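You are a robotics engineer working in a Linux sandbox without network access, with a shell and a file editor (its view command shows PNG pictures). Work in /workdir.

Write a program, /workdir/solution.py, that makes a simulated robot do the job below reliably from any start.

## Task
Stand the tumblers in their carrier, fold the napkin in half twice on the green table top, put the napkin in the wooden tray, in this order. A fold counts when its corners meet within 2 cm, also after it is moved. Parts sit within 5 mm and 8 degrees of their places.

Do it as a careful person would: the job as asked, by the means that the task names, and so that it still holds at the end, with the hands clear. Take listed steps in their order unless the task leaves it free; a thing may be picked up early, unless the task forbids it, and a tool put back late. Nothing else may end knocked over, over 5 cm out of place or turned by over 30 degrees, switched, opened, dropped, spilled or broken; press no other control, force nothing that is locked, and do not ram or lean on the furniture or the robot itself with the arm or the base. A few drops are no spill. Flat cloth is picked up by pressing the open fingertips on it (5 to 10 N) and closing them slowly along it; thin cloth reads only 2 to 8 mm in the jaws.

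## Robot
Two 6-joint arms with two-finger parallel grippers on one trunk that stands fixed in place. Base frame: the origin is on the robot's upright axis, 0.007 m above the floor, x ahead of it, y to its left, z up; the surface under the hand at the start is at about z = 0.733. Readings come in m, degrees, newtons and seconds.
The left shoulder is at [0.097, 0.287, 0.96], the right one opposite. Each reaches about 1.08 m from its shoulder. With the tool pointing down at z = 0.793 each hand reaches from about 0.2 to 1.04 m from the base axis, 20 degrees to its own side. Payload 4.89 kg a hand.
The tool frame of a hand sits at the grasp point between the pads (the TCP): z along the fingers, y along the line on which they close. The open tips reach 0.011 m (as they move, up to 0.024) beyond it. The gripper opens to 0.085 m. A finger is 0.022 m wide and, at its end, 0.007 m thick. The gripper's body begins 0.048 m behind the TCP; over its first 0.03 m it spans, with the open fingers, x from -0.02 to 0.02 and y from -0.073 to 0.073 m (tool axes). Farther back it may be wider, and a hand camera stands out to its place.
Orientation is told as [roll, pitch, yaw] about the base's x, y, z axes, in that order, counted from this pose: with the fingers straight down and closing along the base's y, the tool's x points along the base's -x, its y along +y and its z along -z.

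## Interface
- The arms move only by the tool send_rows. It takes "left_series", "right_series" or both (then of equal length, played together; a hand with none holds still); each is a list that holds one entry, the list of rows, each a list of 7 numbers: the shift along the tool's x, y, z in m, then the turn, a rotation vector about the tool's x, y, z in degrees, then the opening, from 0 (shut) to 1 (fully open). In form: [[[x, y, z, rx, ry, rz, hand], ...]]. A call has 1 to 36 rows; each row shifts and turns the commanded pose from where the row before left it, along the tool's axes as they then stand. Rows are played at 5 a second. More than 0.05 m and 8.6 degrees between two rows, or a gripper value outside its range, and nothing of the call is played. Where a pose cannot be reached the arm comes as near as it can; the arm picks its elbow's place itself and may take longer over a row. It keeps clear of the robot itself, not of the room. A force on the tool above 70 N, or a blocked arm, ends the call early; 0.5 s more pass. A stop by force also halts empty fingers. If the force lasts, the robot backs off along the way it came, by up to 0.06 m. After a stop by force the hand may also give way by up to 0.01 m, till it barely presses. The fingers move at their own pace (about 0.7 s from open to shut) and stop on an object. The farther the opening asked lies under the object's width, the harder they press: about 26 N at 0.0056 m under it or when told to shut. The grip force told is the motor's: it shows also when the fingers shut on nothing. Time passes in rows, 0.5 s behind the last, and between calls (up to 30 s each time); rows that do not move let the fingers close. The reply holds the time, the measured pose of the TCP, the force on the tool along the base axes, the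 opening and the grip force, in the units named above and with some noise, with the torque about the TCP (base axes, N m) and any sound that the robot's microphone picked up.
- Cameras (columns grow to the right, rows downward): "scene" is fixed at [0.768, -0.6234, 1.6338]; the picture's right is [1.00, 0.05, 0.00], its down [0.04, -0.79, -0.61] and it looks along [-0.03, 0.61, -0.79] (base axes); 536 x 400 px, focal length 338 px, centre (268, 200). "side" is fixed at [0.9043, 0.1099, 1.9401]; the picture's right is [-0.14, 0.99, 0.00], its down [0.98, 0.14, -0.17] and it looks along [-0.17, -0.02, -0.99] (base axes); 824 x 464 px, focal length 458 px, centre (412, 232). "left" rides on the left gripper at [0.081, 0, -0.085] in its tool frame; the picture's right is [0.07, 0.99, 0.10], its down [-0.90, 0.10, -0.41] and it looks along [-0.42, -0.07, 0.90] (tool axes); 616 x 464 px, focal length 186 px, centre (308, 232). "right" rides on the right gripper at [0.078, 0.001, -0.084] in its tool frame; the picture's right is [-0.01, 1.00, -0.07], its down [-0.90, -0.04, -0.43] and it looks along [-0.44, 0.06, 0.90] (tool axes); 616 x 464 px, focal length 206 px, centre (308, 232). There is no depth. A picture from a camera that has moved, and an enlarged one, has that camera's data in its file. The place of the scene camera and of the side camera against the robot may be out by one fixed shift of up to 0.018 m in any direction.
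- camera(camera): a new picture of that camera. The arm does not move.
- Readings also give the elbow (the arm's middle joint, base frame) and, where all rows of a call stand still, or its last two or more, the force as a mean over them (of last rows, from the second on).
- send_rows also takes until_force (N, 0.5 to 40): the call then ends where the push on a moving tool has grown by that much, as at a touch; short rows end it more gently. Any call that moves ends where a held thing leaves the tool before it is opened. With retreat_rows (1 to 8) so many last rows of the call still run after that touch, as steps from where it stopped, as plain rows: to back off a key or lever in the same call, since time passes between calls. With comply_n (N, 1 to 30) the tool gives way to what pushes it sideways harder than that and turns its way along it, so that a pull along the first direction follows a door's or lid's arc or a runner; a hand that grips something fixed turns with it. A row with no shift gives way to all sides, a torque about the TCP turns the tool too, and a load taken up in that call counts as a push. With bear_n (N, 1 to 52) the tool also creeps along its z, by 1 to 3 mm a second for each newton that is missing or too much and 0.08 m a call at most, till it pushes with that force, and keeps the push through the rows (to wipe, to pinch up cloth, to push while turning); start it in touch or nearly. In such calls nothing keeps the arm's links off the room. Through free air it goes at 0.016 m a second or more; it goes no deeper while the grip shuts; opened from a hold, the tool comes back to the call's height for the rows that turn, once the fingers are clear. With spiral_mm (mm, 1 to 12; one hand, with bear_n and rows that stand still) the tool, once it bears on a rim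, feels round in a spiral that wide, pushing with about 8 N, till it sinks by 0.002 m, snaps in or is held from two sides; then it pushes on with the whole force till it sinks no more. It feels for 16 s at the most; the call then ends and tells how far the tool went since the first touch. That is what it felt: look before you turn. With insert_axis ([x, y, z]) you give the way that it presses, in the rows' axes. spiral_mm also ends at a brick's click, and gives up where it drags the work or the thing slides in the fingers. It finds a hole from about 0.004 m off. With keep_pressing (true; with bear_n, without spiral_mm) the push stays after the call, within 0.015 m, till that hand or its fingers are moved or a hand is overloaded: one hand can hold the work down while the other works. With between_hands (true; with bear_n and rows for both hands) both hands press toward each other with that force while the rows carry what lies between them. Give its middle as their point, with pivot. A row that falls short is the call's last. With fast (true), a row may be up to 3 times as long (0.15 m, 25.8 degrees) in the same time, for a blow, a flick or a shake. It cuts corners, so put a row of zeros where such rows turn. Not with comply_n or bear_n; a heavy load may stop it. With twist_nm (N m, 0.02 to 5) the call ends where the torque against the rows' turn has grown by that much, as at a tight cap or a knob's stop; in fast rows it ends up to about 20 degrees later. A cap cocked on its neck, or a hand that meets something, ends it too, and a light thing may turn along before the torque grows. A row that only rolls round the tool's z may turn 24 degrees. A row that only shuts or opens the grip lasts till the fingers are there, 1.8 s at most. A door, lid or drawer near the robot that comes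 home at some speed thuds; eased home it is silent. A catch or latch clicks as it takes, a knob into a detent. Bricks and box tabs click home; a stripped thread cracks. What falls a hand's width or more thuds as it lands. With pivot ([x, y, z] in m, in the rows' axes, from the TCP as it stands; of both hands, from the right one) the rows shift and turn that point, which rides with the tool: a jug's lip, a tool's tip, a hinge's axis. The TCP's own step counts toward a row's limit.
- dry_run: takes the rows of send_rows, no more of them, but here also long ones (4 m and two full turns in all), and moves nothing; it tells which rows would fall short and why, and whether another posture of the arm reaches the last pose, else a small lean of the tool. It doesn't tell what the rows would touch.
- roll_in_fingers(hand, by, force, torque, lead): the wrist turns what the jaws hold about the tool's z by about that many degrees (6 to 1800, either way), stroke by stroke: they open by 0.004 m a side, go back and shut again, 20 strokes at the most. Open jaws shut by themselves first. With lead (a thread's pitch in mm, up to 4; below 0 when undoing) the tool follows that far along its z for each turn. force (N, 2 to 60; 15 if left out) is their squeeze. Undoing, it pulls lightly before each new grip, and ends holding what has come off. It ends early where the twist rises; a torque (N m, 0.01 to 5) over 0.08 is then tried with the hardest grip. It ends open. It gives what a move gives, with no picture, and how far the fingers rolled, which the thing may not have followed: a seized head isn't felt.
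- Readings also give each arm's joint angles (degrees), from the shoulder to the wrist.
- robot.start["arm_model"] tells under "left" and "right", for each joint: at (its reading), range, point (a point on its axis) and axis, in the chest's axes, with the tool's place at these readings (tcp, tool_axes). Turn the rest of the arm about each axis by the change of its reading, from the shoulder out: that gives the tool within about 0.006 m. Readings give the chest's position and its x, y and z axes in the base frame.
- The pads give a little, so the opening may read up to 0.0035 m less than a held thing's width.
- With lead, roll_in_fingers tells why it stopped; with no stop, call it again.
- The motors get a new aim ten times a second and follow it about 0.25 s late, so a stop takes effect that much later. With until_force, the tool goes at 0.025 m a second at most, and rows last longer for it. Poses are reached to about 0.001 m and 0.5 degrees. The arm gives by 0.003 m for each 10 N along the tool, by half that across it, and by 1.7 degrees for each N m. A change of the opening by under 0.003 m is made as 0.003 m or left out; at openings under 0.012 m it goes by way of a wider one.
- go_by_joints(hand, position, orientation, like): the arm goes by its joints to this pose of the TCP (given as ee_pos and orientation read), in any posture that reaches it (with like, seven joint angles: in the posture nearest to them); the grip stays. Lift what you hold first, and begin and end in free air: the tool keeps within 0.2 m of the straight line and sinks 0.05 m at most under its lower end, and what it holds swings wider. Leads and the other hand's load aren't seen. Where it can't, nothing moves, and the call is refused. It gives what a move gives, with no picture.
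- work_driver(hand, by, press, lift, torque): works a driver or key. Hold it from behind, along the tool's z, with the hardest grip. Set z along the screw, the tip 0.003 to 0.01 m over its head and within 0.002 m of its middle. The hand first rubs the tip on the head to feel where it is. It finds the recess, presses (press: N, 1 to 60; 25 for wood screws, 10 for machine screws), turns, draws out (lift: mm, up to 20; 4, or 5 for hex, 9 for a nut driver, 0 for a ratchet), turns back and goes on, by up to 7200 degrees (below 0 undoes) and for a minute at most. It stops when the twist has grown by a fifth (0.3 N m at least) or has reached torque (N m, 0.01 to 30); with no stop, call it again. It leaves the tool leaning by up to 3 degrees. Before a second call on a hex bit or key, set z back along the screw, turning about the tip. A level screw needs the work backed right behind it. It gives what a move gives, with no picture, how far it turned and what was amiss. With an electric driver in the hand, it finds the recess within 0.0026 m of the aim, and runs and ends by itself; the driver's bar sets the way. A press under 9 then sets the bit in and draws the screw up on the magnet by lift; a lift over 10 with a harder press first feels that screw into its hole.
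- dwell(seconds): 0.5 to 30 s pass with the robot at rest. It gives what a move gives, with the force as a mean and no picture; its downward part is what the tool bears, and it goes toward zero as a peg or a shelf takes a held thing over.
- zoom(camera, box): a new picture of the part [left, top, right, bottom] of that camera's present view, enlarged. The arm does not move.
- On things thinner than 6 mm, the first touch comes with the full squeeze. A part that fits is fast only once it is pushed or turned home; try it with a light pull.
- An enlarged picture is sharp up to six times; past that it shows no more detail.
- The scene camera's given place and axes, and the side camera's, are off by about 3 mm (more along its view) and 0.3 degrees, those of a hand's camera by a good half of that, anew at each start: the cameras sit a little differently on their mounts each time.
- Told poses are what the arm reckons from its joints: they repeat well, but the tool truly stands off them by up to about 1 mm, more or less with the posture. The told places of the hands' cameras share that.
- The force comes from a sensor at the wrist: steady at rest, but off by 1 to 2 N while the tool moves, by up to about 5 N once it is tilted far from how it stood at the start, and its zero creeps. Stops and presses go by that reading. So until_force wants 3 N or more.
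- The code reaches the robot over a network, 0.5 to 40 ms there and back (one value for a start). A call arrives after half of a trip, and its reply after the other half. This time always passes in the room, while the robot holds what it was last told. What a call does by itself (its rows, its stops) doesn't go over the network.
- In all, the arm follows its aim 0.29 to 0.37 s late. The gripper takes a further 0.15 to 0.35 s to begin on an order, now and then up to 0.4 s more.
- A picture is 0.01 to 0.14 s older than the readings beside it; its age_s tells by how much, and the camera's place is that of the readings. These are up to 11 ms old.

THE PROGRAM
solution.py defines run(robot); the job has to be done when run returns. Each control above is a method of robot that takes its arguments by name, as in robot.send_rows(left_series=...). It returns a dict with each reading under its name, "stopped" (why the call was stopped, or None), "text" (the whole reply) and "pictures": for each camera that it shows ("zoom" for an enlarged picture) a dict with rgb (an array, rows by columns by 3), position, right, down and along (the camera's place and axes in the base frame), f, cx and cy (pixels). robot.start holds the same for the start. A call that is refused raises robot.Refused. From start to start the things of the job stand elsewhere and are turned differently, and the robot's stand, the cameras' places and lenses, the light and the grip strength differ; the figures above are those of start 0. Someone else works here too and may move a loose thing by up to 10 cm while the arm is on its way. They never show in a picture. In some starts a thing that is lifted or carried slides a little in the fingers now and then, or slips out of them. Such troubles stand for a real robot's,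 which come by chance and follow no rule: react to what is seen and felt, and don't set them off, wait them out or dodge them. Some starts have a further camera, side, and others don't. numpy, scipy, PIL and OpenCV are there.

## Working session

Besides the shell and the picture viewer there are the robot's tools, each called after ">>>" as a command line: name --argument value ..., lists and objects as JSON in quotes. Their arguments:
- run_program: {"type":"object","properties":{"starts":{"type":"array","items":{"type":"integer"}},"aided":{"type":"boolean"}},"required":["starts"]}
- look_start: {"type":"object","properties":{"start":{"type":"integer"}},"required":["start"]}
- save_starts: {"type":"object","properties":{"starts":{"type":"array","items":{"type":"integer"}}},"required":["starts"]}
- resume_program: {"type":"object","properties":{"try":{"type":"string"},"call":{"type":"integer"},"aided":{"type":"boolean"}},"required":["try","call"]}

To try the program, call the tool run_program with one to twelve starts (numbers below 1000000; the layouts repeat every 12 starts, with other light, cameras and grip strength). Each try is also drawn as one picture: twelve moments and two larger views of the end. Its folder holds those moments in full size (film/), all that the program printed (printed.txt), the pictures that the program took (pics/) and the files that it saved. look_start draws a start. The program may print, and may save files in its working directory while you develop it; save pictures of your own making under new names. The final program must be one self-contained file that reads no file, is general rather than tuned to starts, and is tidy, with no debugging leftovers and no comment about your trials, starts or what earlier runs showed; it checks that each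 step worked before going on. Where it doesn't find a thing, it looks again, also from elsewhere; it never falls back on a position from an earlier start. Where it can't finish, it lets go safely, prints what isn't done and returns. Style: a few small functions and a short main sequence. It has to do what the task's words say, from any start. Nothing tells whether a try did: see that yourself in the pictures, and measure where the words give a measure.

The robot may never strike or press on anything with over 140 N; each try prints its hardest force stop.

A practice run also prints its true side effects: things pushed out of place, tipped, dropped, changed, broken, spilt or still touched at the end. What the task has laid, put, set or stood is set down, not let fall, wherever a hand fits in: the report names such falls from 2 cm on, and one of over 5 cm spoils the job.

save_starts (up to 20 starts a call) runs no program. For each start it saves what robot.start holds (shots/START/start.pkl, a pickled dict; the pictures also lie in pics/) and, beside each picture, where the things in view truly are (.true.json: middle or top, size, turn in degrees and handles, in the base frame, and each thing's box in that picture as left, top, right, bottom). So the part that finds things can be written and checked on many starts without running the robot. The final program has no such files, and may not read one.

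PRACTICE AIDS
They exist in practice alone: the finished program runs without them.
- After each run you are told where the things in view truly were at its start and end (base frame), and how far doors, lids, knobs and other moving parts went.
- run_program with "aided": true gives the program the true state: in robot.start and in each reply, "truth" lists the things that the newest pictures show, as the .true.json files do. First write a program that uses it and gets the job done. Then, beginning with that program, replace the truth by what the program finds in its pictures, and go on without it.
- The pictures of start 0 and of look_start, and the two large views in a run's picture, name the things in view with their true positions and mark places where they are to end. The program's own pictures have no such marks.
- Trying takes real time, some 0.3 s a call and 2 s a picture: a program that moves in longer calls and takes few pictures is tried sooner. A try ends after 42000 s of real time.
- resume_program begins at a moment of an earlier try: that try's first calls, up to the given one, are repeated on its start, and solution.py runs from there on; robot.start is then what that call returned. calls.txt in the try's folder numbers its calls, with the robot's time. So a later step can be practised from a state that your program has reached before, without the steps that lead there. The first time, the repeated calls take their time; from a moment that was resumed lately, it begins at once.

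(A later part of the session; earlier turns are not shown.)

```bash
cd /workdir; python3 -c "
import pickle, json, numpy as np
from PIL import Image
ims=[]
for s in range(20):
    d=pickle.load(open(f'shots/{s}/start.pkl','rb'))
    print('==',s,d['left_ee_pos'],d['right_ee_pos'],d['left_orientation'],d['chest position'],{c:(p['rgb'].shape[:2],p['f'],p['position']) for c,p in d['pictures'].items()})
    t=json.load(open(f'shots/{s}/pics/000_scene.true.json'))
    for o in (t if isinstance(t,list) else t['things']): print('   ',{k:v for k,v in o.items() if k!='box'})
" | cut -c1-400 | head -150
```

```text
== 0 [0.555, 0.4185, 1.0723] [0.558, -0.0544, 0.9874] [0.0, 0.0, 0.0] [-0.0, 0.0001, 0.96] {'scene': ((400, 536), 337.6, array([ 0.768 , -0.6234,  1.6338])), 'right': ((464, 616), 206.5, array([ 0.4791, -0.0528,  1.0708])), 'left': ((464, 616), 185.9, array([0.4732, 0.419 , 1.1565])), 'side': ((464, 824), 458.2, array([0.9043, 0.1099, 1.9401]))}
    {'name': 'tumbler carrier', 'centre': [0.947, 0.45, 0.79], 'size': [0.192, 0.192, 0.114], 'yaw': -45.0, 'tilt': 0, 'foot_top_z': [0.733, 0.847]}
    {'name': 'steel tea tumbler', 'centre': [0.661, 0.309, 0.767], 'size': [0.054, 0.052, 0.069], 'yaw': -81.0, 'tilt': 0, 'foot_top_z': [0.733, 0.802]}
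    {'name': 'steel tea tumbler', 'centre': [0.639, 0.391, 0.767], 'size': [0.054, 0.052, 0.069], 'yaw': -85.0, 'tilt': 0, 'foot_top_z': [0.733, 0.802]}
    {'name': 'steel tea tumbler', 'centre': [0.693, 0.63, 0.767], 'size': [0.054, 0.052, 0.069], 'yaw': -56.0, 'tilt': 0, 'foot_top_z': [0.733, 0.802]}
    {'name': 'steel tea tumbler', 'centre': [0.759, 0.311, 0.767], 'size': [0.054, 0.052, 0.069], 'yaw': -90.0, 'tilt': 0, 'foot_top_z': [0.733, 0.802]}
    {'name': 'steel tea tumbler', 'centre': [0.645, 0.513, 0.767], 'size': [0.054, 0.052, 0.069], 'yaw': -174.0, 'tilt': 0, 'foot_top_z': [0.733, 0.802]}
    {'name': 'steel tea tumbler', 'centre': [0.777, 0.533, 0.767], 'size': [0.054, 0.052, 0.069], 'yaw': -83.0, 'tilt': 0, 'foot_top_z': [0.733, 0.802]}
    {'name': 'napkin', 'centre': [0.823, 0.071, 0.734], 'corners': [[1.002, 0.247, 0.733], [0.645, 0.248, 0.733], [0.644, -0.105, 0.733], [1.001, -0.106, 0.733]], 'top_z': 0.745, 'own_corners': [[0.645, 0.248, 0.733], [0.644, -0.105, 0.733], [1.001, -0.106, 0.733], [1.002, 0.247, 0.733]], 'lies_open': 1.0}
    {'name': 'green table top', 'top': [0.938, 0.091, 0.733], 'size': [1.38, 0.7], 'yaw': -90.0}
    {'name': 'tea tray', 'top': [0.808, -0.298, 0.738], 'size': [0.237, 0.237], 'yaw': -103.0}
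    {'name': 'wooden tray', 'centre': [0.808, -0.298, 0.744], 'size': [0.247, 0.247, 0.022], 'yaw': -103.0, 'tilt': 0, 'foot_top_z': [0.733, 0.755]}
== 1 [0.4413, 0.4159, 1.0941] [0.4733, -0.0334, 1.0992] [0.0, 0.0, 0.0] [0.0003, -0.0002, 0.96] {'scene': ((400, 536), 382.8, array([ 1.0052, -0.6788,  1.4337])), 'right': ((464, 616), 214.9, array([ 0.397 , -0.0361,  1.1857])), 'left': ((464, 616), 192.6, array([0.3669, 0.4186, 1.1759])), 'side': ((464, 824), 497.3, array([0.964 , 0.0073, 1.8955]))}
    {'name': 'tumbler carrier', 'centre': [0.914, 0.455, 0.805], 'size': [0.193, 0.193, 0.115], 'yaw': -90.0, 'tilt': 0, 'foot_top_z': [0.748, 0.863]}
    {'name': 'steel tea tumbler', 'centre': [0.657, 0.364, 0.783], 'size': [0.054, 0.053, 0.07], 'yaw': -159.0, 'tilt': 0, 'foot_top_z': [0.748, 0.818]}
    {'name': 'steel tea tumbler', 'centre': [0.599, 0.458, 0.783], 'size': [0.054, 0.053, 0.07], 'yaw': 98.0, 'tilt': 0, 'foot_top_z': [0.748, 0.818]}
    {'name': 'steel tea tumbler', 'centre': [0.778, 0.408, 0.783], 'size': [0.054, 0.053, 0.07], 'yaw': 81.0, 'tilt': 0, 'foot_top_z': [0.748, 0.818]}
    {'name': 'steel tea tumbler', 'centre': [0.811, 0.652, 0.783], 'size': [0.054, 0.053, 0.07], 'yaw': 14.0, 'tilt': 0, 'foot_top_z': [0.748, 0.818]}
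    {'name': 'steel tea tumbler', 'centre': [0.664, 0.607, 0.783], 'size': [0.054, 0.053, 0.07], 'yaw': -93.0, 'tilt': 0, 'foot_top_z': [0.748, 0.818]}
    {'name': 'steel tea tumbler', 'centre': [0.691, 0.534, 0.783], 'size': [0.054, 0.053, 0.07], 'yaw': -154.0, 'tilt': 0, 'foot_top_z': [0.748, 0.818]}
    {'name': 'napkin', 'centre': [0.855, 0.113, 0.749], 'corners': [[1.017, 0.304, 0.749], [0.662, 0.272, 0.749], [0.693, -0.079, 0.749], [1.049, -0.047, 0.749]], 'top_z': 0.76, 'own_corners': [[0.662, 0.272, 0.749], [0.693, -0.079, 0.749], [1.049, -0.047, 0.749], [1.017, 0.304, 0.749]], 'lies_open': 1.0}
    {'name': 'green table top', 'top': [0.961, 0.136, 0.748], 'size': [1.38, 0.7], 'yaw': -84.0}
    {'name': 'tea tray', 'top': [0.843, -0.249, 0.753], 'size': [0.245, 0.245], 'yaw': -88.0}
== 2 [0.5562, 0.4068, 1.1002] [0.5569, -0.0671, 1.0036] [0.0, 0.1, 0.0] [-0.0002, 0.0, 0.9599] {'scene': ((400, 536), 355.6, array([ 1.0492, -0.4815,  1.7316])), 'right': ((464, 616), 194.4, array([ 0.4809, -0.0673,  1.0881])), 'left': ((464, 616), 192.1, array([0.4818, 0.4037, 1.1815])), 'side': ((464, 824), 546.5, array([ 0.8863, -0.1183,  2.2859]))}
    {'name': 'tumbler carrier', 'centre': [0.897, 0.402, 0.806], 'size': [0.201, 0.201, 0.119], 'yaw': 96.0, 'tilt': 0, 'foot_top_z': [0.746, 0.865]}
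    {'name': 'steel tea tumbler', 'centre': [0.632, 0.297, 0.782], 'size': [0.056, 0.055, 0.072], 'yaw': 51.0, 'tilt': 0, 'foot_top_z': [0.746, 0.819]}
    {'name': 'steel tea tumbler', 'centre': [0.633, 0.41, 0.782], 'size': [0.056, 0.055, 0.072], 'yaw': -87.0, 'tilt': 0, 'foot_top_z': [0.746, 0.819]}
    {'name': 'steel tea tumbler', 'centre': [0.596, 0.617, 0.782], 'size': [0.056, 0.055, 0.072], 'yaw': -85.0, 'tilt': 0, 'foot_top_z': [0.746, 0.819]}
    {'name': 'steel tea tumbler', 'centre': [0.712, 0.308, 0.782], 'size': [0.056, 0.055, 0.072], 'yaw': 178.0, 'tilt': 0, 'foot_top_z': [0.746, 0.819]}
    {'name': 'steel tea tumbler', 'centre': [0.717, 0.458, 0.782], 'size': [0.056, 0.055, 0.072], 'yaw': -83.0, 'tilt': 0, 'foot_top_z': [0.746, 0.819]}
    {'name': 'steel tea tumbler', 'centre': [0.707, 0.575, 0.782], 'size': [0.056, 0.055, 0.072], 'yaw': 101.0, 'tilt': 0, 'foot_top_z': [0.746, 0.819]}
    {'name': 'napkin', 'centre': [0.817, 0.068, 0.747], 'corners': [[0.978, 0.26, 0.747], [0.622, 0.226, 0.747], [0.655, -0.125, 0.747], [1.011, -0.091, 0.747]], 'top_z': 0.758, 'own_corners': [[0.622, 0.226, 0.747], [0.655, -0.125, 0.747], [1.011, -0.091, 0.747], [0.978, 0.26, 0.747]], 'lies_open': 1.0}
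    {'name': 'green table top', 'top': [0.944, 0.088, 0.746], 'size': [1.38, 0.7], 'yaw': -85.0}
    {'name': 'tea tray', 'top': [0.897, -0.291, 0.751], 'size': [0.25, 0.25], 'yaw': -57.0}
== 3 [0.5672, 0.3416, 1.0882] [0.5966, -0.0635, 1.0328] [0.0, 0.0, 0.1] [-0.0002, -0.0001, 0.9599] {'scene': ((400, 536), 373.0, array([ 1.0261, -0.5823,  1.6113])), 'right': ((464, 616), 201.4, array([ 0.5128, -0.0684,  1.1177])), 'left': ((464, 616), 213.0, array([0.4913, 0.3467, 1.172 ])), 'side': ((464, 824), 593.3, array([ 1.1099, -0.0239,  1.8379]))}
    {'name': 'tumbler carrier', 'centre': [0.892, 0.333, 0.792], 'size': [0.188, 0.188, 0.112], 'yaw': -178.0, 'tilt': 0, 'foot_top_z': [0.736, 0.848]}
    {'name': 'steel tea tumbler', 'centre': [0.654, 0.296, 0.77], 'size': [0.053, 0.051, 0.068], 'yaw': 33.0, 'tilt': 0, 'foot_top_z': [0.736, 0.804]}
    {'name': 'steel tea tumbler', 'centre': [0.694, 0.414, 0.77], 'size': [0.053, 0.051, 0.068], 'yaw': -177.0, 'tilt': 0, 'foot_top_z': [0.736, 0.804]}
    {'name': 'steel tea tumbler', 'centre': [0.617, 0.432, 0.77], 'size': [0.053, 0.051, 0.068], 'yaw': -35.0, 'tilt': 0, 'foot_top_z': [0.736, 0.804]}
    {'name': 'steel tea tumbler', 'centre': [0.721, 0.251, 0.77], 'size': [0.053, 0.051, 0.068], 'yaw': -113.0, 'tilt': 0, 'foot_top_z': [0.736, 0.804]}
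    {'name': 'steel tea tumbler', 'centre': [0.736, 0.343, 0.77], 'size': [0.053, 0.051, 0.068], 'yaw': -83.0, 'tilt': 0, 'foot_top_z': [0.736, 0.804]}
    {'name': 'steel tea tumbler', 'centre': [0.818, 0.57, 0.77], 'size': [0.053, 0.051, 0.068], 'yaw': 51.0, 'tilt': 0, 'foot_top_z': [0.736, 0.804]}
    {'name': 'napkin', 'centre': [0.802, 0.025, 0.739], 'corners': [[0.981, 0.191, 0.736], [0.625, 0.186, 0.736], [0.647, -0.171, 0.739], [0.976, -0.034, 0.755]], 'top_z': 0.765, 'own_corners': [[0.625, 0.186, 0.736], [0.647, -0.171, 0.739], [0.9, 0.051, 0.738], [0.981, 0.191, 0.736]], 'lies_open': 0.83}
    {'name': 'green table top', 'top': [0.925, 0.015, 0.736], 'size': [1.38, 0.7], 'yaw': -89.0}
    {'name': 'tea tray', 'top': [0.859, -0.317, 0.741], 'size': [0.254, 0.254], 'yaw': -82.0}
== 4 [0.5359, 0.5415, 1.0865] [0.556, -0.0718, 1.0374] [0.0, 0.0, 0.0] [0.0001, -0.0, 0.9599] {'scene': ((400, 536), 358.4, array([ 0.9194, -0.6484,  1.5658])), 'right': ((464, 616), 226.9, array([ 0.4731, -0.0749,  1.1219])), 'left': ((464, 616), 198.0, array([0.4596, 0.5457, 1.1654])), 'side': ((464, 824), 510.8, array([0.8654, 0.0523, 1.9246]))}
    {'name': 'tumbler carrier', 'centre': [0.889, 0.51, 0.793], 'size': [0.191, 0.191, 0.114], 'yaw': -154.0, 'tilt': 0, 'foot_top_z': [0.736, 0.85]}
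    {'name': 'steel tea tumbler', 'centre': [0.633, 0.363, 0.771], 'size': [0.054, 0.052, 0.069], 'yaw': 144.0, 'tilt': 0, 'foot_top_z': [0.736, 0.805]}
    {'name': 'steel tea tumbler', 'centre': [0.612, 0.457, 0.771], 'size': [0.054, 0.052, 0.069], 'yaw': -107.0, 'tilt': 0, 'foot_top_z': [0.736, 0.805]}
    {'name': 'steel tea tumbler', 'centre': [0.6, 0.537, 0.771], 'size': [0.054, 0.052, 0.069], 'yaw': -78.0, 'tilt': 0, 'foot_top_z': [0.736, 0.805]}
    {'name': 'steel tea tumbler', 'centre': [0.736, 0.363, 0.771], 'size': [0.054, 0.052, 0.069], 'yaw': -72.0, 'tilt': 0, 'foot_top_z': [0.736, 0.805]}
    {'name': 'steel tea tumbler', 'centre': [0.69, 0.477, 0.771], 'size': [0.054, 0.052, 0.069], 'yaw': 61.0, 'tilt': 0, 'foot_top_z': [0.736, 0.805]}
    {'name': 'steel tea tumbler', 'centre': [0.727, 0.593, 0.771], 'size': [0.054, 0.052, 0.069], 'yaw': -2.0, 'tilt': 0, 'foot_top_z': [0.736, 0.805]}
    {'name': 'napkin', 'centre': [0.88, 0.135, 0.737], 'corners': [[1.043, 0.325, 0.737], [0.688, 0.294, 0.737], [0.717, -0.056, 0.737], [1.073, -0.026, 0.737]], 'top_z': 0.748, 'own_corners': [[0.688, 0.294, 0.737], [0.717, -0.056, 0.737], [1.073, -0.026, 0.737], [1.043, 0.325, 0.737]], 'lies_open': 1.0}
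    {'name': 'green table top', 'top': [0.941, 0.15, 0.736], 'size': [1.38, 0.7], 'yaw': -86.0}
    {'name': 'tea tray', 'top': [0.815, -0.228, 0.741], 'size': [0.239, 0.239], 'yaw': -120.0}
    {'name': 'wooden tray', 'centre': [0.815, -0.228, 0.746], 'size': [0.249, 0.249, 0.02], 'yaw': -120.0, 'tilt': 0, 'foot_top_z': [0.736, 0.757]}
== 5 [0.6458, 0.3312, 1.09] [0.6107, -0.166, 1.0402] [0.0, 0.0, 0.0] [-0.0001, 0.0002, 0.9599] {'scene': ((400, 536), 333.7, array([0.8857, 0.6124, 1.6944])), 'right': ((464, 616), 202.6, array([ 0.5324, -0.1623,  1.1225])), 'left': ((464, 616), 180.9, array([0.5717, 0.3293, 1.1724])), 'side': ((464, 824), 546.7, array([ 0.9632, -0.2052,  1.9596]))}
    {'name': 'tumbler carrier', 'centre': [0.938, 0.168, 0.794], 'size': [0.188, 0.188, 0.112], 'yaw': -67.0, 'tilt': 0, 'foot_top_z': [0.738, 0.85]}
    {'name': 'steel tea tumbler', 'centre': [0.669, 0.13, 0.772], 'size': [0.053, 0.051, 0.068], 'yaw': 163.0, 'tilt': 0, 'foot_top_z': [0.738, 0.806]}
    {'name': 'steel tea tumbler', 'centre': [0.694, 0.471, 0.772], 'size': [0.053, 0.051, 0.068], 'yaw': 13.0, 'tilt': 0, 'foot_top_z': [0.738, 0.806]}
    {'name': 'steel tea tumbler', 'centre': [0.697, 0.291, 0.772], 'size': [0.053, 0.051, 0.068], 'yaw': -92.0, 'tilt': 0, 'foot_top_z': [0.738, 0.806]}
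    {'name': 'steel tea tumbler', 'centre': [0.91, 0.381, 0.772], 'size': [0.053, 0.051, 0.068], 'yaw': -127.0, 'tilt': 0, 'foot_top_z': [0.738, 0.806]}
    {'name': 'steel tea tumbler', 'centre': [0.766, 0.174, 0.772], 'size': [0.053, 0.051, 0.068], 'yaw': -95.0, 'tilt': 0, 'foot_top_z': [0.738, 0.806]}
    {'name': 'steel tea tumbler', 'centre': [0.814, 0.369, 0.772], 'size': [0.053, 0.051, 0.068], 'yaw': -83.0, 'tilt': 0, 'foot_top_z': [0.738, 0.806]}
    {'name': 'napkin', 'centre': [0.791, -0.124, 0.741], 'corners': [[0.873, 0.043, 0.746], [0.645, 0.073, 0.739], [0.604, -0.278, 0.739], [0.959, -0.312, 0.746]], 'top_z': 0.76, 'own_corners': [[0.645, 0.073, 0.739], [0.604, -0.278, 0.739], [0.959, -0.312, 0.746], [0.845, 0.016, 0.742]], 'lies_open': 0.86}
    {'name': 'green table top', 'top': [0.92, -0.137, 0.738], 'size': [1.38, 0.7], 'yaw': -97.0}
    {'name': 'tea tray', 'top': [0.837, -0.527, 0.743], 'size': [0.25, 0.25], 'yaw': -74.0}
== 6 [0.5216, 0.2902, 1.0667] [0.6024, -0.1572, 1.0007] [0.0, 0.0, 0.0] [-0.0001, 0.0001, 0.9601] {'scene': ((400, 536), 302.7, array([0.9468, 0.6434, 1.7586])), 'right': ((464, 616), 204.4, array([ 0.5221, -0.1525,  1.0825])), 'left': ((464, 616), 210.1, array([0.4446, 0.2929, 1.1458])), 'side': ((464, 824), 579.6, array([ 0.9423, -0.5328,  2.2292]))}
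    {'name': 'tumbler carrier', 'centre': [0.96, 0.389, 0.8], 'size': [0.216, 0.216, 0.128], 'yaw': -152.0, 'tilt': 0, 'foot_top_z': [0.736, 0.864]}
    {'name': 'steel tea tumbler', 'centre': [0.759, 0.203, 0.775], 'size': [0.06, 0.059, 0.078], 'yaw': -69.0, 'tilt': 0, 'foot_top_z': [0.736, 0.814]}
    {'name': 'steel tea tumbler', 'centre': [0.623, 0.185, 0.775], 'size': [0.06, 0.059, 0.078], 'yaw': -136.0, 'tilt': 0, 'foot_top_z': [0.736, 0.814]}
    {'name': 'steel tea tumbler', 'centre': [0.599, 0.406, 0.775], 'size': [0.06, 0.059, 0.078], 'yaw': 142.0, 'tilt': 0, 'foot_top_z': [0.736, 0.814]}
    {'name': 'steel tea tumbler', 'centre': [0.609, 0.304, 0.775], 'size': [0.06, 0.059, 0.078], 'yaw': -80.0, 'tilt': 0, 'foot_top_z': [0.736, 0.814]}
    {'name': 'steel tea tumbler', 'centre': [0.741, 0.301, 0.775], 'size': [0.06, 0.059, 0.078], 'yaw': -28.0, 'tilt': 0, 'foot_top_z': [0.736, 0.814]}
    {'name': 'steel tea tumbler', 'centre': [0.707, 0.477, 0.775], 'size': [0.06, 0.059, 0.078], 'yaw': -39.0, 'tilt': 0, 'foot_top_z': [0.736, 0.814]}
    {'name': 'napkin', 'centre': [0.836, -0.034, 0.737], 'corners': [[0.997, 0.157, 0.737], [0.642, 0.124, 0.737], [0.674, -0.226, 0.737], [1.03, -0.194, 0.737]], 'top_z': 0.748, 'own_corners': [[0.642, 0.124, 0.737], [0.674, -0.226, 0.737], [1.03, -0.194, 0.737], [0.997, 0.157, 0.737]], 'lies_open': 0.99}
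    {'name': 'green table top', 'top': [0.935, -0.022, 0.736], 'size': [1.38, 0.7], 'yaw': -87.0}
    {'name': 'tea tray', 'top': [0.842, -0.39, 0.741], 'size': [0.247, 0.247], 'yaw': -90.0}
    {'name': 'wooden tray', 'centre': [0.842, -0.39, 0.747], 'size': [0.257, 0.257, 0.021], 'yaw': -90.0, 'tilt': 0, 'foot_top_z': [0.736, 0.757]}
== 7 [0.6409, 0.321, 1.02] [0.605, -0.1797, 1.0502] [0.0, 0.0, -0.1] [0.0001, -0.0, 0.9601] {'scene': ((400, 536), 337.7, array([1.1732, 0.5773, 1.6639])), 'right': ((464, 616), 206.8, array([ 0.5269, -0.1839,  1.1325])), 'left': ((464, 616), 188.2, array([0.562 , 0.3235, 1.1001])), 'side': ((464, 824), 540.7, array([ 0.9159, -0.1429,  1.9654]))}
    {'name': 'tumbler carrier', 'centre': [0.942, 0.331, 0.792], 'size': [0.205, 0.205, 0.122], 'yaw': 148.0, 'tilt': 0, 'foot_top_z': [0.731, 0.853]}
    {'name': 'steel tea tumbler', 'centre': [0.672, 0.128, 0.768], 'size': [0.057, 0.056, 0.074], 'yaw': -131.0, 'tilt': 0, 'foot_top_z': [0.731, 0.805]}
    {'name': 'steel tea tumbler', 'centre': [0.719, 0.492, 0.768], 'size': [0.057, 0.056, 0.074], 'yaw': 36.0, 'tilt': 0, 'foot_top_z': [0.731, 0.805]}
    {'name': 'steel tea tumbler', 'centre': [0.669, 0.22, 0.768], 'size': [0.057, 0.056, 0.074], 'yaw': -150.0, 'tilt': 0, 'foot_top_z': [0.731, 0.805]}
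    {'name': 'steel tea tumbler', 'centre': [0.791, 0.148, 0.768], 'size': [0.057, 0.056, 0.074], 'yaw': -135.0, 'tilt': 0, 'foot_top_z': [0.731, 0.805]}
    {'name': 'steel tea tumbler', 'centre': [0.737, 0.361, 0.768], 'size': [0.057, 0.056, 0.074], 'yaw': 99.0, 'tilt': 0, 'foot_top_z': [0.731, 0.805]}
    {'name': 'steel tea tumbler', 'centre': [0.926, 0.158, 0.768], 'size': [0.057, 0.056, 0.074], 'yaw': 81.0, 'tilt': 0, 'foot_top_z': [0.731, 0.805]}
    {'name': 'napkin', 'centre': [0.855, -0.132, 0.732], 'corners': [[1.042, 0.036, 0.732], [0.686, 0.052, 0.732], [0.668, -0.299, 0.732], [1.025, -0.317, 0.732]], 'top_z': 0.743, 'own_corners': [[0.686, 0.052, 0.732], [0.668, -0.299, 0.732], [1.025, -0.317, 0.732], [1.042, 0.036, 0.732]], 'lies_open': 0.99}
    {'name': 'green table top', 'top': [0.953, -0.121, 0.731], 'size': [1.38, 0.7], 'yaw': -93.0}
    {'name': 'tea tray', 'top': [0.878, -0.514, 0.736], 'size': [0.23, 0.23], 'yaw': -53.0}
== 8 [0.5586, 0.44, 1.0509] [0.5469, -0.1223, 1.0474] [0.0, 0.0, 0.0] [-0.0001, 0.0, 0.9601] {'scene': ((400, 536), 348.7, array([ 0.9993, -0.7566,  1.5671])), 'right': ((464, 616), 198.2, array([ 0.4672, -0.1163,  1.1313])), 'left': ((464, 616), 209.7, array([0.4785, 0.4437, 1.1303])), 'side': ((464, 824), 487.4, array([0.6183, 0.2105, 1.8875]))}
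    {'name': 'tumbler carrier', 'centre': [0.942, 0.376, 0.793], 'size': [0.189, 0.189, 0.113], 'yaw': 86.0, 'tilt': 0, 'foot_top_z': [0.736, 0.849]}
    {'name': 'steel tea tumbler', 'centre': [0.692, 0.306, 0.77], 'size': [0.053, 0.052, 0.068], 'yaw': -13.0, 'tilt': 0, 'foot_top_z': [0.736, 0.805]}
    {'name': 'steel tea tumbler', 'centre': [0.774, 0.495, 0.77], 'size': [0.053, 0.052, 0.068], 'yaw': -135.0, 'tilt': 0, 'foot_top_z': [0.736, 0.805]}
    {'name': 'steel tea tumbler', 'centre': [0.652, 0.426, 0.77], 'size': [0.053, 0.052, 0.068], 'yaw': 81.0, 'tilt': 0, 'foot_top_z': [0.736, 0.805]}
    {'name': 'steel tea tumbler', 'centre': [0.77, 0.232, 0.77], 'size': [0.053, 0.052, 0.068], 'yaw': -125.0, 'tilt': 0, 'foot_top_z': [0.736, 0.805]}
    {'name': 'steel tea tumbler', 'centre': [0.777, 0.334, 0.77], 'size': [0.053, 0.052, 0.068], 'yaw': 173.0, 'tilt': 0, 'foot_top_z': [0.736, 0.805]}
    {'name': 'steel tea tumbler', 'centre': [0.783, 0.413, 0.77], 'size': [0.053, 0.052, 0.068], 'yaw': -83.0, 'tilt': 0, 'foot_top_z': [0.736, 0.805]}
    {'name': 'napkin', 'centre': [0.883, 0.004, 0.737], 'corners': [[1.047, 0.193, 0.737], [0.692, 0.165, 0.737], [0.718, -0.186, 0.737], [1.075, -0.159, 0.737]], 'top_z': 0.748, 'own_corners': [[0.692, 0.165, 0.737], [0.718, -0.186, 0.737], [1.075, -0.159, 0.737], [1.047, 0.193, 0.737]], 'lies_open': 1.0}
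    {'name': 'green table top', 'top': [1.003, 0.013, 0.736], 'size': [1.38, 0.7], 'yaw': -86.0}
    {'name': 'tea tray', 'top': [0.904, -0.365, 0.741], 'size': [0.252, 0.252], 'yaw': -116.0}
== 9 [0.4603, 0.4035, 1.0317] [0.5528, -0.0989, 1.0645] [0.0, 0.0, 0.0] [0.0, 0.0, 0.9601] {'scene': ((400, 536), 434.4, array([ 1.0641, -0.6452,  1.4598])), 'right': ((464, 616), 218.7, array([ 0.4711, -0.0981,  1.1469])), 'left': ((464, 616), 209.9, array([0.3855, 0.408 , 1.1135])), 'side': ((464, 824), 364.1, array([6.8660e-01, 1.0000e-04, 1.8891e+00]))}
    {'name': 'tumbler carrier', 'centre': [0.967, 0.445, 0.803], 'size': [0.19, 0.19, 0.113], 'yaw': -25.0, 'tilt': 0, 'foot_top_z': [0.746, 0.859]}
    {'name': 'steel tea tumbler', 'centre': [0.643, 0.311, 0.781], 'size': [0.053, 0.052, 0.069], 'yaw': 165.0, 'tilt': 0, 'foot_top_z': [0.746, 0.815]}
    {'name': 'steel tea tumbler', 'centre': [0.606, 0.411, 0.781], 'size': [0.053, 0.052, 0.069], 'yaw': 111.0, 'tilt': 0, 'foot_top_z': [0.746, 0.815]}
    {'name': 'steel tea tumbler', 'centre': [0.602, 0.532, 0.781], 'size': [0.053, 0.052, 0.069], 'yaw': -131.0, 'tilt': 0, 'foot_top_z': [0.746, 0.815]}
    {'name': 'steel tea tumbler', 'centre': [0.785, 0.324, 0.781], 'size': [0.053, 0.052, 0.069], 'yaw': -82.0, 'tilt': 0, 'foot_top_z': [0.746, 0.815]}
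    {'name': 'steel tea tumbler', 'centre': [0.666, 0.569, 0.781], 'size': [0.053, 0.052, 0.069], 'yaw': -8.0, 'tilt': 0, 'foot_top_z': [0.746, 0.815]}
    {'name': 'steel tea tumbler', 'centre': [0.778, 0.464, 0.781], 'size': [0.053, 0.052, 0.069], 'yaw': -12.0, 'tilt': 0, 'foot_top_z': [0.746, 0.815]}
    {'name': 'napkin', 'centre': [0.815, 0.099, 0.749], 'corners': [[0.995, 0.277, 0.76], [0.639, 0.258, 0.747], [0.666, -0.094, 0.747], [0.893, -0.069, 0.763]], 'top_z': 0.776, 'own_corners': [[0.639, 0.258, 0.747], [0.666, -0.094, 0.747], [0.797, -0.003, 0.747], [0.995, 0.277, 0.76]], 'lies_open': 0.82}
    {'name': 'green table top', 'top': [0.95, 0.106, 0.746], 'size': [1.38, 0.7], 'yaw': -86.0}
    {'name': 'tea tray', 'top': [0.809, -0.239, 0.751], 'size': [0.222, 0.222], 'yaw': -85.0}
    {'name': 'wooden tray', 'centre': [0.809, -0.239, 0.757], 'size': [0.231, 0.231, 0.022], 'yaw': -85.0, 'tilt': 0, 'foot_top_z': [0.746, 0.769]}
== 10 [0.6152, 0.3914, 1.0505] [0.553, -0.0909, 1.0801] [0.0, 0.0, 0.0] [0.0001, -0.0001, 0.9599] {'scene': ((400, 536), 326.9, array([0.8422, 0.7212, 1.7368])), 'right': ((464, 616), 191.8, array([ 0.4746, -0.0936,  1.1634])), 'left': ((464, 616), 205.5, array([0.538 , 0.3968, 1.1308])), 'side': ((464, 824), 488.0, array([ 0.9534, -0.174 ,  1.9237]))}
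    {'name': 'tumbler carrier', 'centre': [0.922, 0.419, 0.803], 'size': [0.191, 0.191, 0.114], 'yaw': 23.0, 'tilt': 0, 'foot_top_z': [0.746, 0.859]}
    {'name': 'steel tea tumbler', 'centre': [0.868, 0.616, 0.78], 'size': [0.053, 0.052, 0.069], 'yaw': -176.0, 'tilt': 0, 'foot_top_z': [0.746, 0.815]}
    {'name': 'steel tea tumbler', 'centre': [0.675, 0.301, 0.78], 'size': [0.053, 0.052, 0.069], 'yaw': 136.0, 'tilt': 0, 'foot_top_z': [0.746, 0.815]}
    {'name': 'steel tea tumbler', 'centre': [0.681, 0.52, 0.78], 'size': [0.053, 0.052, 0.069], 'yaw': -131.0, 'tilt': 0, 'foot_top_z': [0.746, 0.815]}
    {'name': 'steel tea tumbler', 'centre': [0.764, 0.302, 0.78], 'size': [0.053, 0.052, 0.069], 'yaw': -71.0, 'tilt': 0, 'foot_top_z': [0.746, 0.815]}
    {'name': 'steel tea tumbler', 'centre': [0.758, 0.436, 0.78], 'size': [0.053, 0.052, 0.069], 'yaw': -102.0, 'tilt': 0, 'foot_top_z': [0.746, 0.815]}
    {'name': 'steel tea tumbler', 'centre': [0.692, 0.375, 0.78], 'size': [0.053, 0.052, 0.069], 'yaw': 75.0, 'tilt': 0, 'foot_top_z': [0.746, 0.815]}
    {'name': 'napkin', 'centre': [0.874, 0.071, 0.747], 'corners': [[1.042, 0.257, 0.746], [0.686, 0.236, 0.746], [0.706, -0.116, 0.746], [1.063, -0.095, 0.746]], 'top_z': 0.758, 'own_corners': [[0.686, 0.236, 0.746], [0.706, -0.116, 0.746], [1.063, -0.095, 0.746], [1.042, 0.257, 0.746]], 'lies_open': 0.99}
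    {'name': 'green table top', 'top': [0.971, 0.083, 0.746], 'size': [1.38, 0.7], 'yaw': -89.0}
    {'name': 'tea tray', 'top': [0.877, -0.323, 0.751], 'size': [0.259, 0.259], 'yaw': -117.0}
== 11 [0.5108, 0.3509, 1.0822] [0.6152, -0.0861, 1.0208] [0.0, 0.0, 0.0] [0.0001, -0.0002, 0.9601] {'scene': ((400, 536), 366.6, array([ 1.0429, -0.5156,  1.7161])), 'right': ((464, 616), 187.8, array([ 0.5359, -0.0855,  1.1042])), 'left': ((464, 616), 196.0, array([0.4326, 0.3459, 1.1662])), 'side': ((464, 824), 485.2, array([0.4898, 0.3616, 1.8583]))}
    {'name': 'tumbler carrier', 'centre': [0.898, 0.373, 0.797], 'size': [0.203, 0.203, 0.121], 'yaw': 117.0, 'tilt': 0, 'foot_top_z': [0.737, 0.858]}
    {'name': 'steel tea tumbler', 'centre': [0.604, 0.285, 0.774], 'size': [0.057, 0.055, 0.073], 'yaw': -103.0, 'tilt': 0, 'foot_top_z': [0.737, 0.81]}
    {'name': 'steel tea tumbler', 'centre': [0.612, 0.395, 0.774], 'size': [0.057, 0.055, 0.073], 'yaw': -90.0, 'tilt': 0, 'foot_top_z': [0.737, 0.81]}
    {'name': 'steel tea tumbler', 'centre': [0.599, 0.562, 0.774], 'size': [0.057, 0.055, 0.073], 'yaw': -41.0, 'tilt': 0, 'foot_top_z': [0.737, 0.81]}
    {'name': 'steel tea tumbler', 'centre': [0.708, 0.284, 0.774], 'size': [0.057, 0.055, 0.073], 'yaw': -93.0, 'tilt': 0, 'foot_top_z': [0.737, 0.81]}
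    {'name': 'steel tea tumbler', 'centre': [0.752, 0.415, 0.774], 'size': [0.057, 0.055, 0.073], 'yaw': -116.0, 'tilt': 0, 'foot_top_z': [0.737, 0.81]}
    {'name': 'steel tea tumbler', 'centre': [0.75, 0.54, 0.774], 'size': [0.057, 0.055, 0.073], 'yaw': -15.0, 'tilt': 0, 'foot_top_z': [0.737, 0.81]}
    {'name': 'napkin', 'centre': [0.806, 0.069, 0.738], 'corners': [[0.962, 0.265, 0.738], [0.608, 0.222, 0.738], [0.65, -0.128, 0.738], [1.005, -0.085, 0.738]], 'top_z': 0.749, 'own_corners': [[0.608, 0.222, 0.738], [0.65, -0.128, 0.738], [1.005, -0.085, 0.738], [0.962, 0.265, 0.738]], 'lies_open': 1.0}
    {'name': 'green table top', 'top': [0.925, 0.084, 0.737], 'size': [1.38, 0.7], 'yaw': -83.0}
    {'name': 'tea tray', 'top': [0.854, -0.327, 0.742], 'size': [0.235, 0.235], 'yaw': -100.0}
    {'name': 'wooden tray', 'centre': [0.854, -0.327, 0.748], 'size': [0.245, 0.245, 0.023], 'yaw': -100.0, 'tilt': 0, 'foot_top_z': [0.737, 0.76]}
== 12 [0.5367, 0.5292, 0.9854] [0.6521, -0.0991, 0.9809] [-0.1, 0.0, 0.0] [0.0, 0.0001, 0.96] {'scene': ((400, 536), 359.8, array([0.6817, 0.9186, 1.5457])), 'right': ((464, 616), 209.6, array([ 0.5703, -0.1025,  1.0661])), 'left': ((464, 616), 203.3, array([0.461 , 0.5321, 1.0662])), 'side': ((464, 824), 562.2, array([ 1.0493, -0.0742,  1.8972]))}
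    {'name': 'tumbler carrier', 'centre': [0.947, 0.45, 0.79], 'size': [0.192, 0.192, 0.114], 'yaw': -45.0, 'tilt': 0, 'foot_top_z': [0.733, 0.847]}
    {'name': 'steel tea tumbler', 'centre': [0.661, 0.309, 0.767], 'size': [0.054, 0.052, 0.069], 'yaw': -81.0, 'tilt': 0, 'foot_top_z': [0.733, 0.802]}
    {'name': 'steel tea tumbler', 'centre': [0.639, 0.391, 0.767], 'size': [0.054, 0.052, 0.069], 'yaw': -85.0, 'tilt': 0, 'foot_top_z': [0.733, 0.802]}
    {'name': 'steel tea tumbler', 'centre': [0.693, 0.63, 0.767], 'size': [0.054, 0.052, 0.069], 'yaw': -56.0, 'tilt': 0, 'foot_top_z': [0.733, 0.802]}
    {'name': 'steel tea tumbler', 'centre': [0.759, 0.311, 0.767], 'size': [0.054, 0.052, 0.069], 'yaw': -90.0, 'tilt': 0, 'foot_top_z': [0.733, 0.802]}
    {'name': 'steel tea tumbler', 'centre': [0.645, 0.513, 0.767], 'size': [0.054, 0.052, 0.069], 'yaw': -174.0, 'tilt': 0, 'foot_top_z': [0.733, 0.802]}
    {'name': 'steel tea tumbler', 'centre': [0.777, 0.533, 0.767], 'size': [0.054, 0.052, 0.069], 'yaw': -83.0, 'tilt': 0, 'foot_top_z': [0.733, 0.802]}
    {'name': 'napkin', 'centre': [0.823, 0.071, 0.734], 'corners': [[1.002, 0.247, 0.733], [0.645, 0.248, 0.733], [0.644, -0.105, 0.733], [1.001, -0.106, 0.733]], 'top_z': 0.745, 'own_corners': [[0.645, 0.248, 0.733], [0.644, -0.105, 0.733], [1.001, -0.106, 0.733], [1.002, 0.247, 0.733]], 'lies_open': 1.0}
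    {'name': 'green table top', 'top': [0.938, 0.091, 0.733], 'size': [1.38, 0.7], 'yaw': -90.0}
    {'name': 'tea tray', 'top': [0.808, -0.298, 0.738], 'size': [0.237, 0.237], 'yaw': -103.0}
    {'name': 'wooden tray', 'centre': [0.808, -0.298, 0.744], 'size': [0.247, 0.247, 0.022], 'yaw': -103.0, 'tilt': 0, 'foot_top_z': [0.733, 0.755]}
== 13 [0.3247, 0.7225, 1.0255] [0.5583, -0.0497, 1.0817] [0.0, 0.0, 0.0] [0.0, -0.0, 0.96] {'scene': ((400, 536), 549.5, array([0.9533, 1.6484, 2.0386])), 'right': ((464, 616), 185.4, array([ 0.4782, -0.0509,  1.1617])), 'left': ((464, 616), 215.2, array([0.2437, 0.7228, 1.1084])), 'side': ((464, 824), 528.5, array([1.119 , 0.0696, 1.9484]))}
```

```bash
cd /workdir; mkdir -p v; cat > mont.py <<'E'
import sys
from PIL import Image, ImageDraw
def mont(files,out,cols=3,w=600,h=450,labels=None):
    rows=(len(files)+cols-1)//cols
    M=Image.new('RGB',(cols*w,rows*h))
    for i,f in enumerate(files):
        im=Image.open(f).convert('RGB') if isinstance(f,str) else Image.fromarray(f)
        s=min(w/im.width,h/im.height)
        im=im.resize((int(im.width*s),int(im.height*s)),Image.LANCZOS)
        ImageDraw.Draw(im).text((3,3),labels[i] if labels else (f[-32:] if isinstance(f,str) else str(i)),fill=(255,255,0))
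        M.paste(im,((i%cols)*w,(i//cols)*h))
    M.save(out)
if __name__=='__main__':
    mont(sys.argv[5:],sys.argv[1],int(sys.argv[2]),int(sys.argv[3]),int(sys.argv[4]))
E
python3 mont.py v/scenes.png 4 480 360 $(for s in $(seq 0 19); do echo shots/$s/pics/000_scene.png; done); python3 mont.py v/sides.png 3 660 372 $(for s in $(seq 0 11); do echo shots/$s/pics/000_side.png; done)
```

```text
(no output)
```

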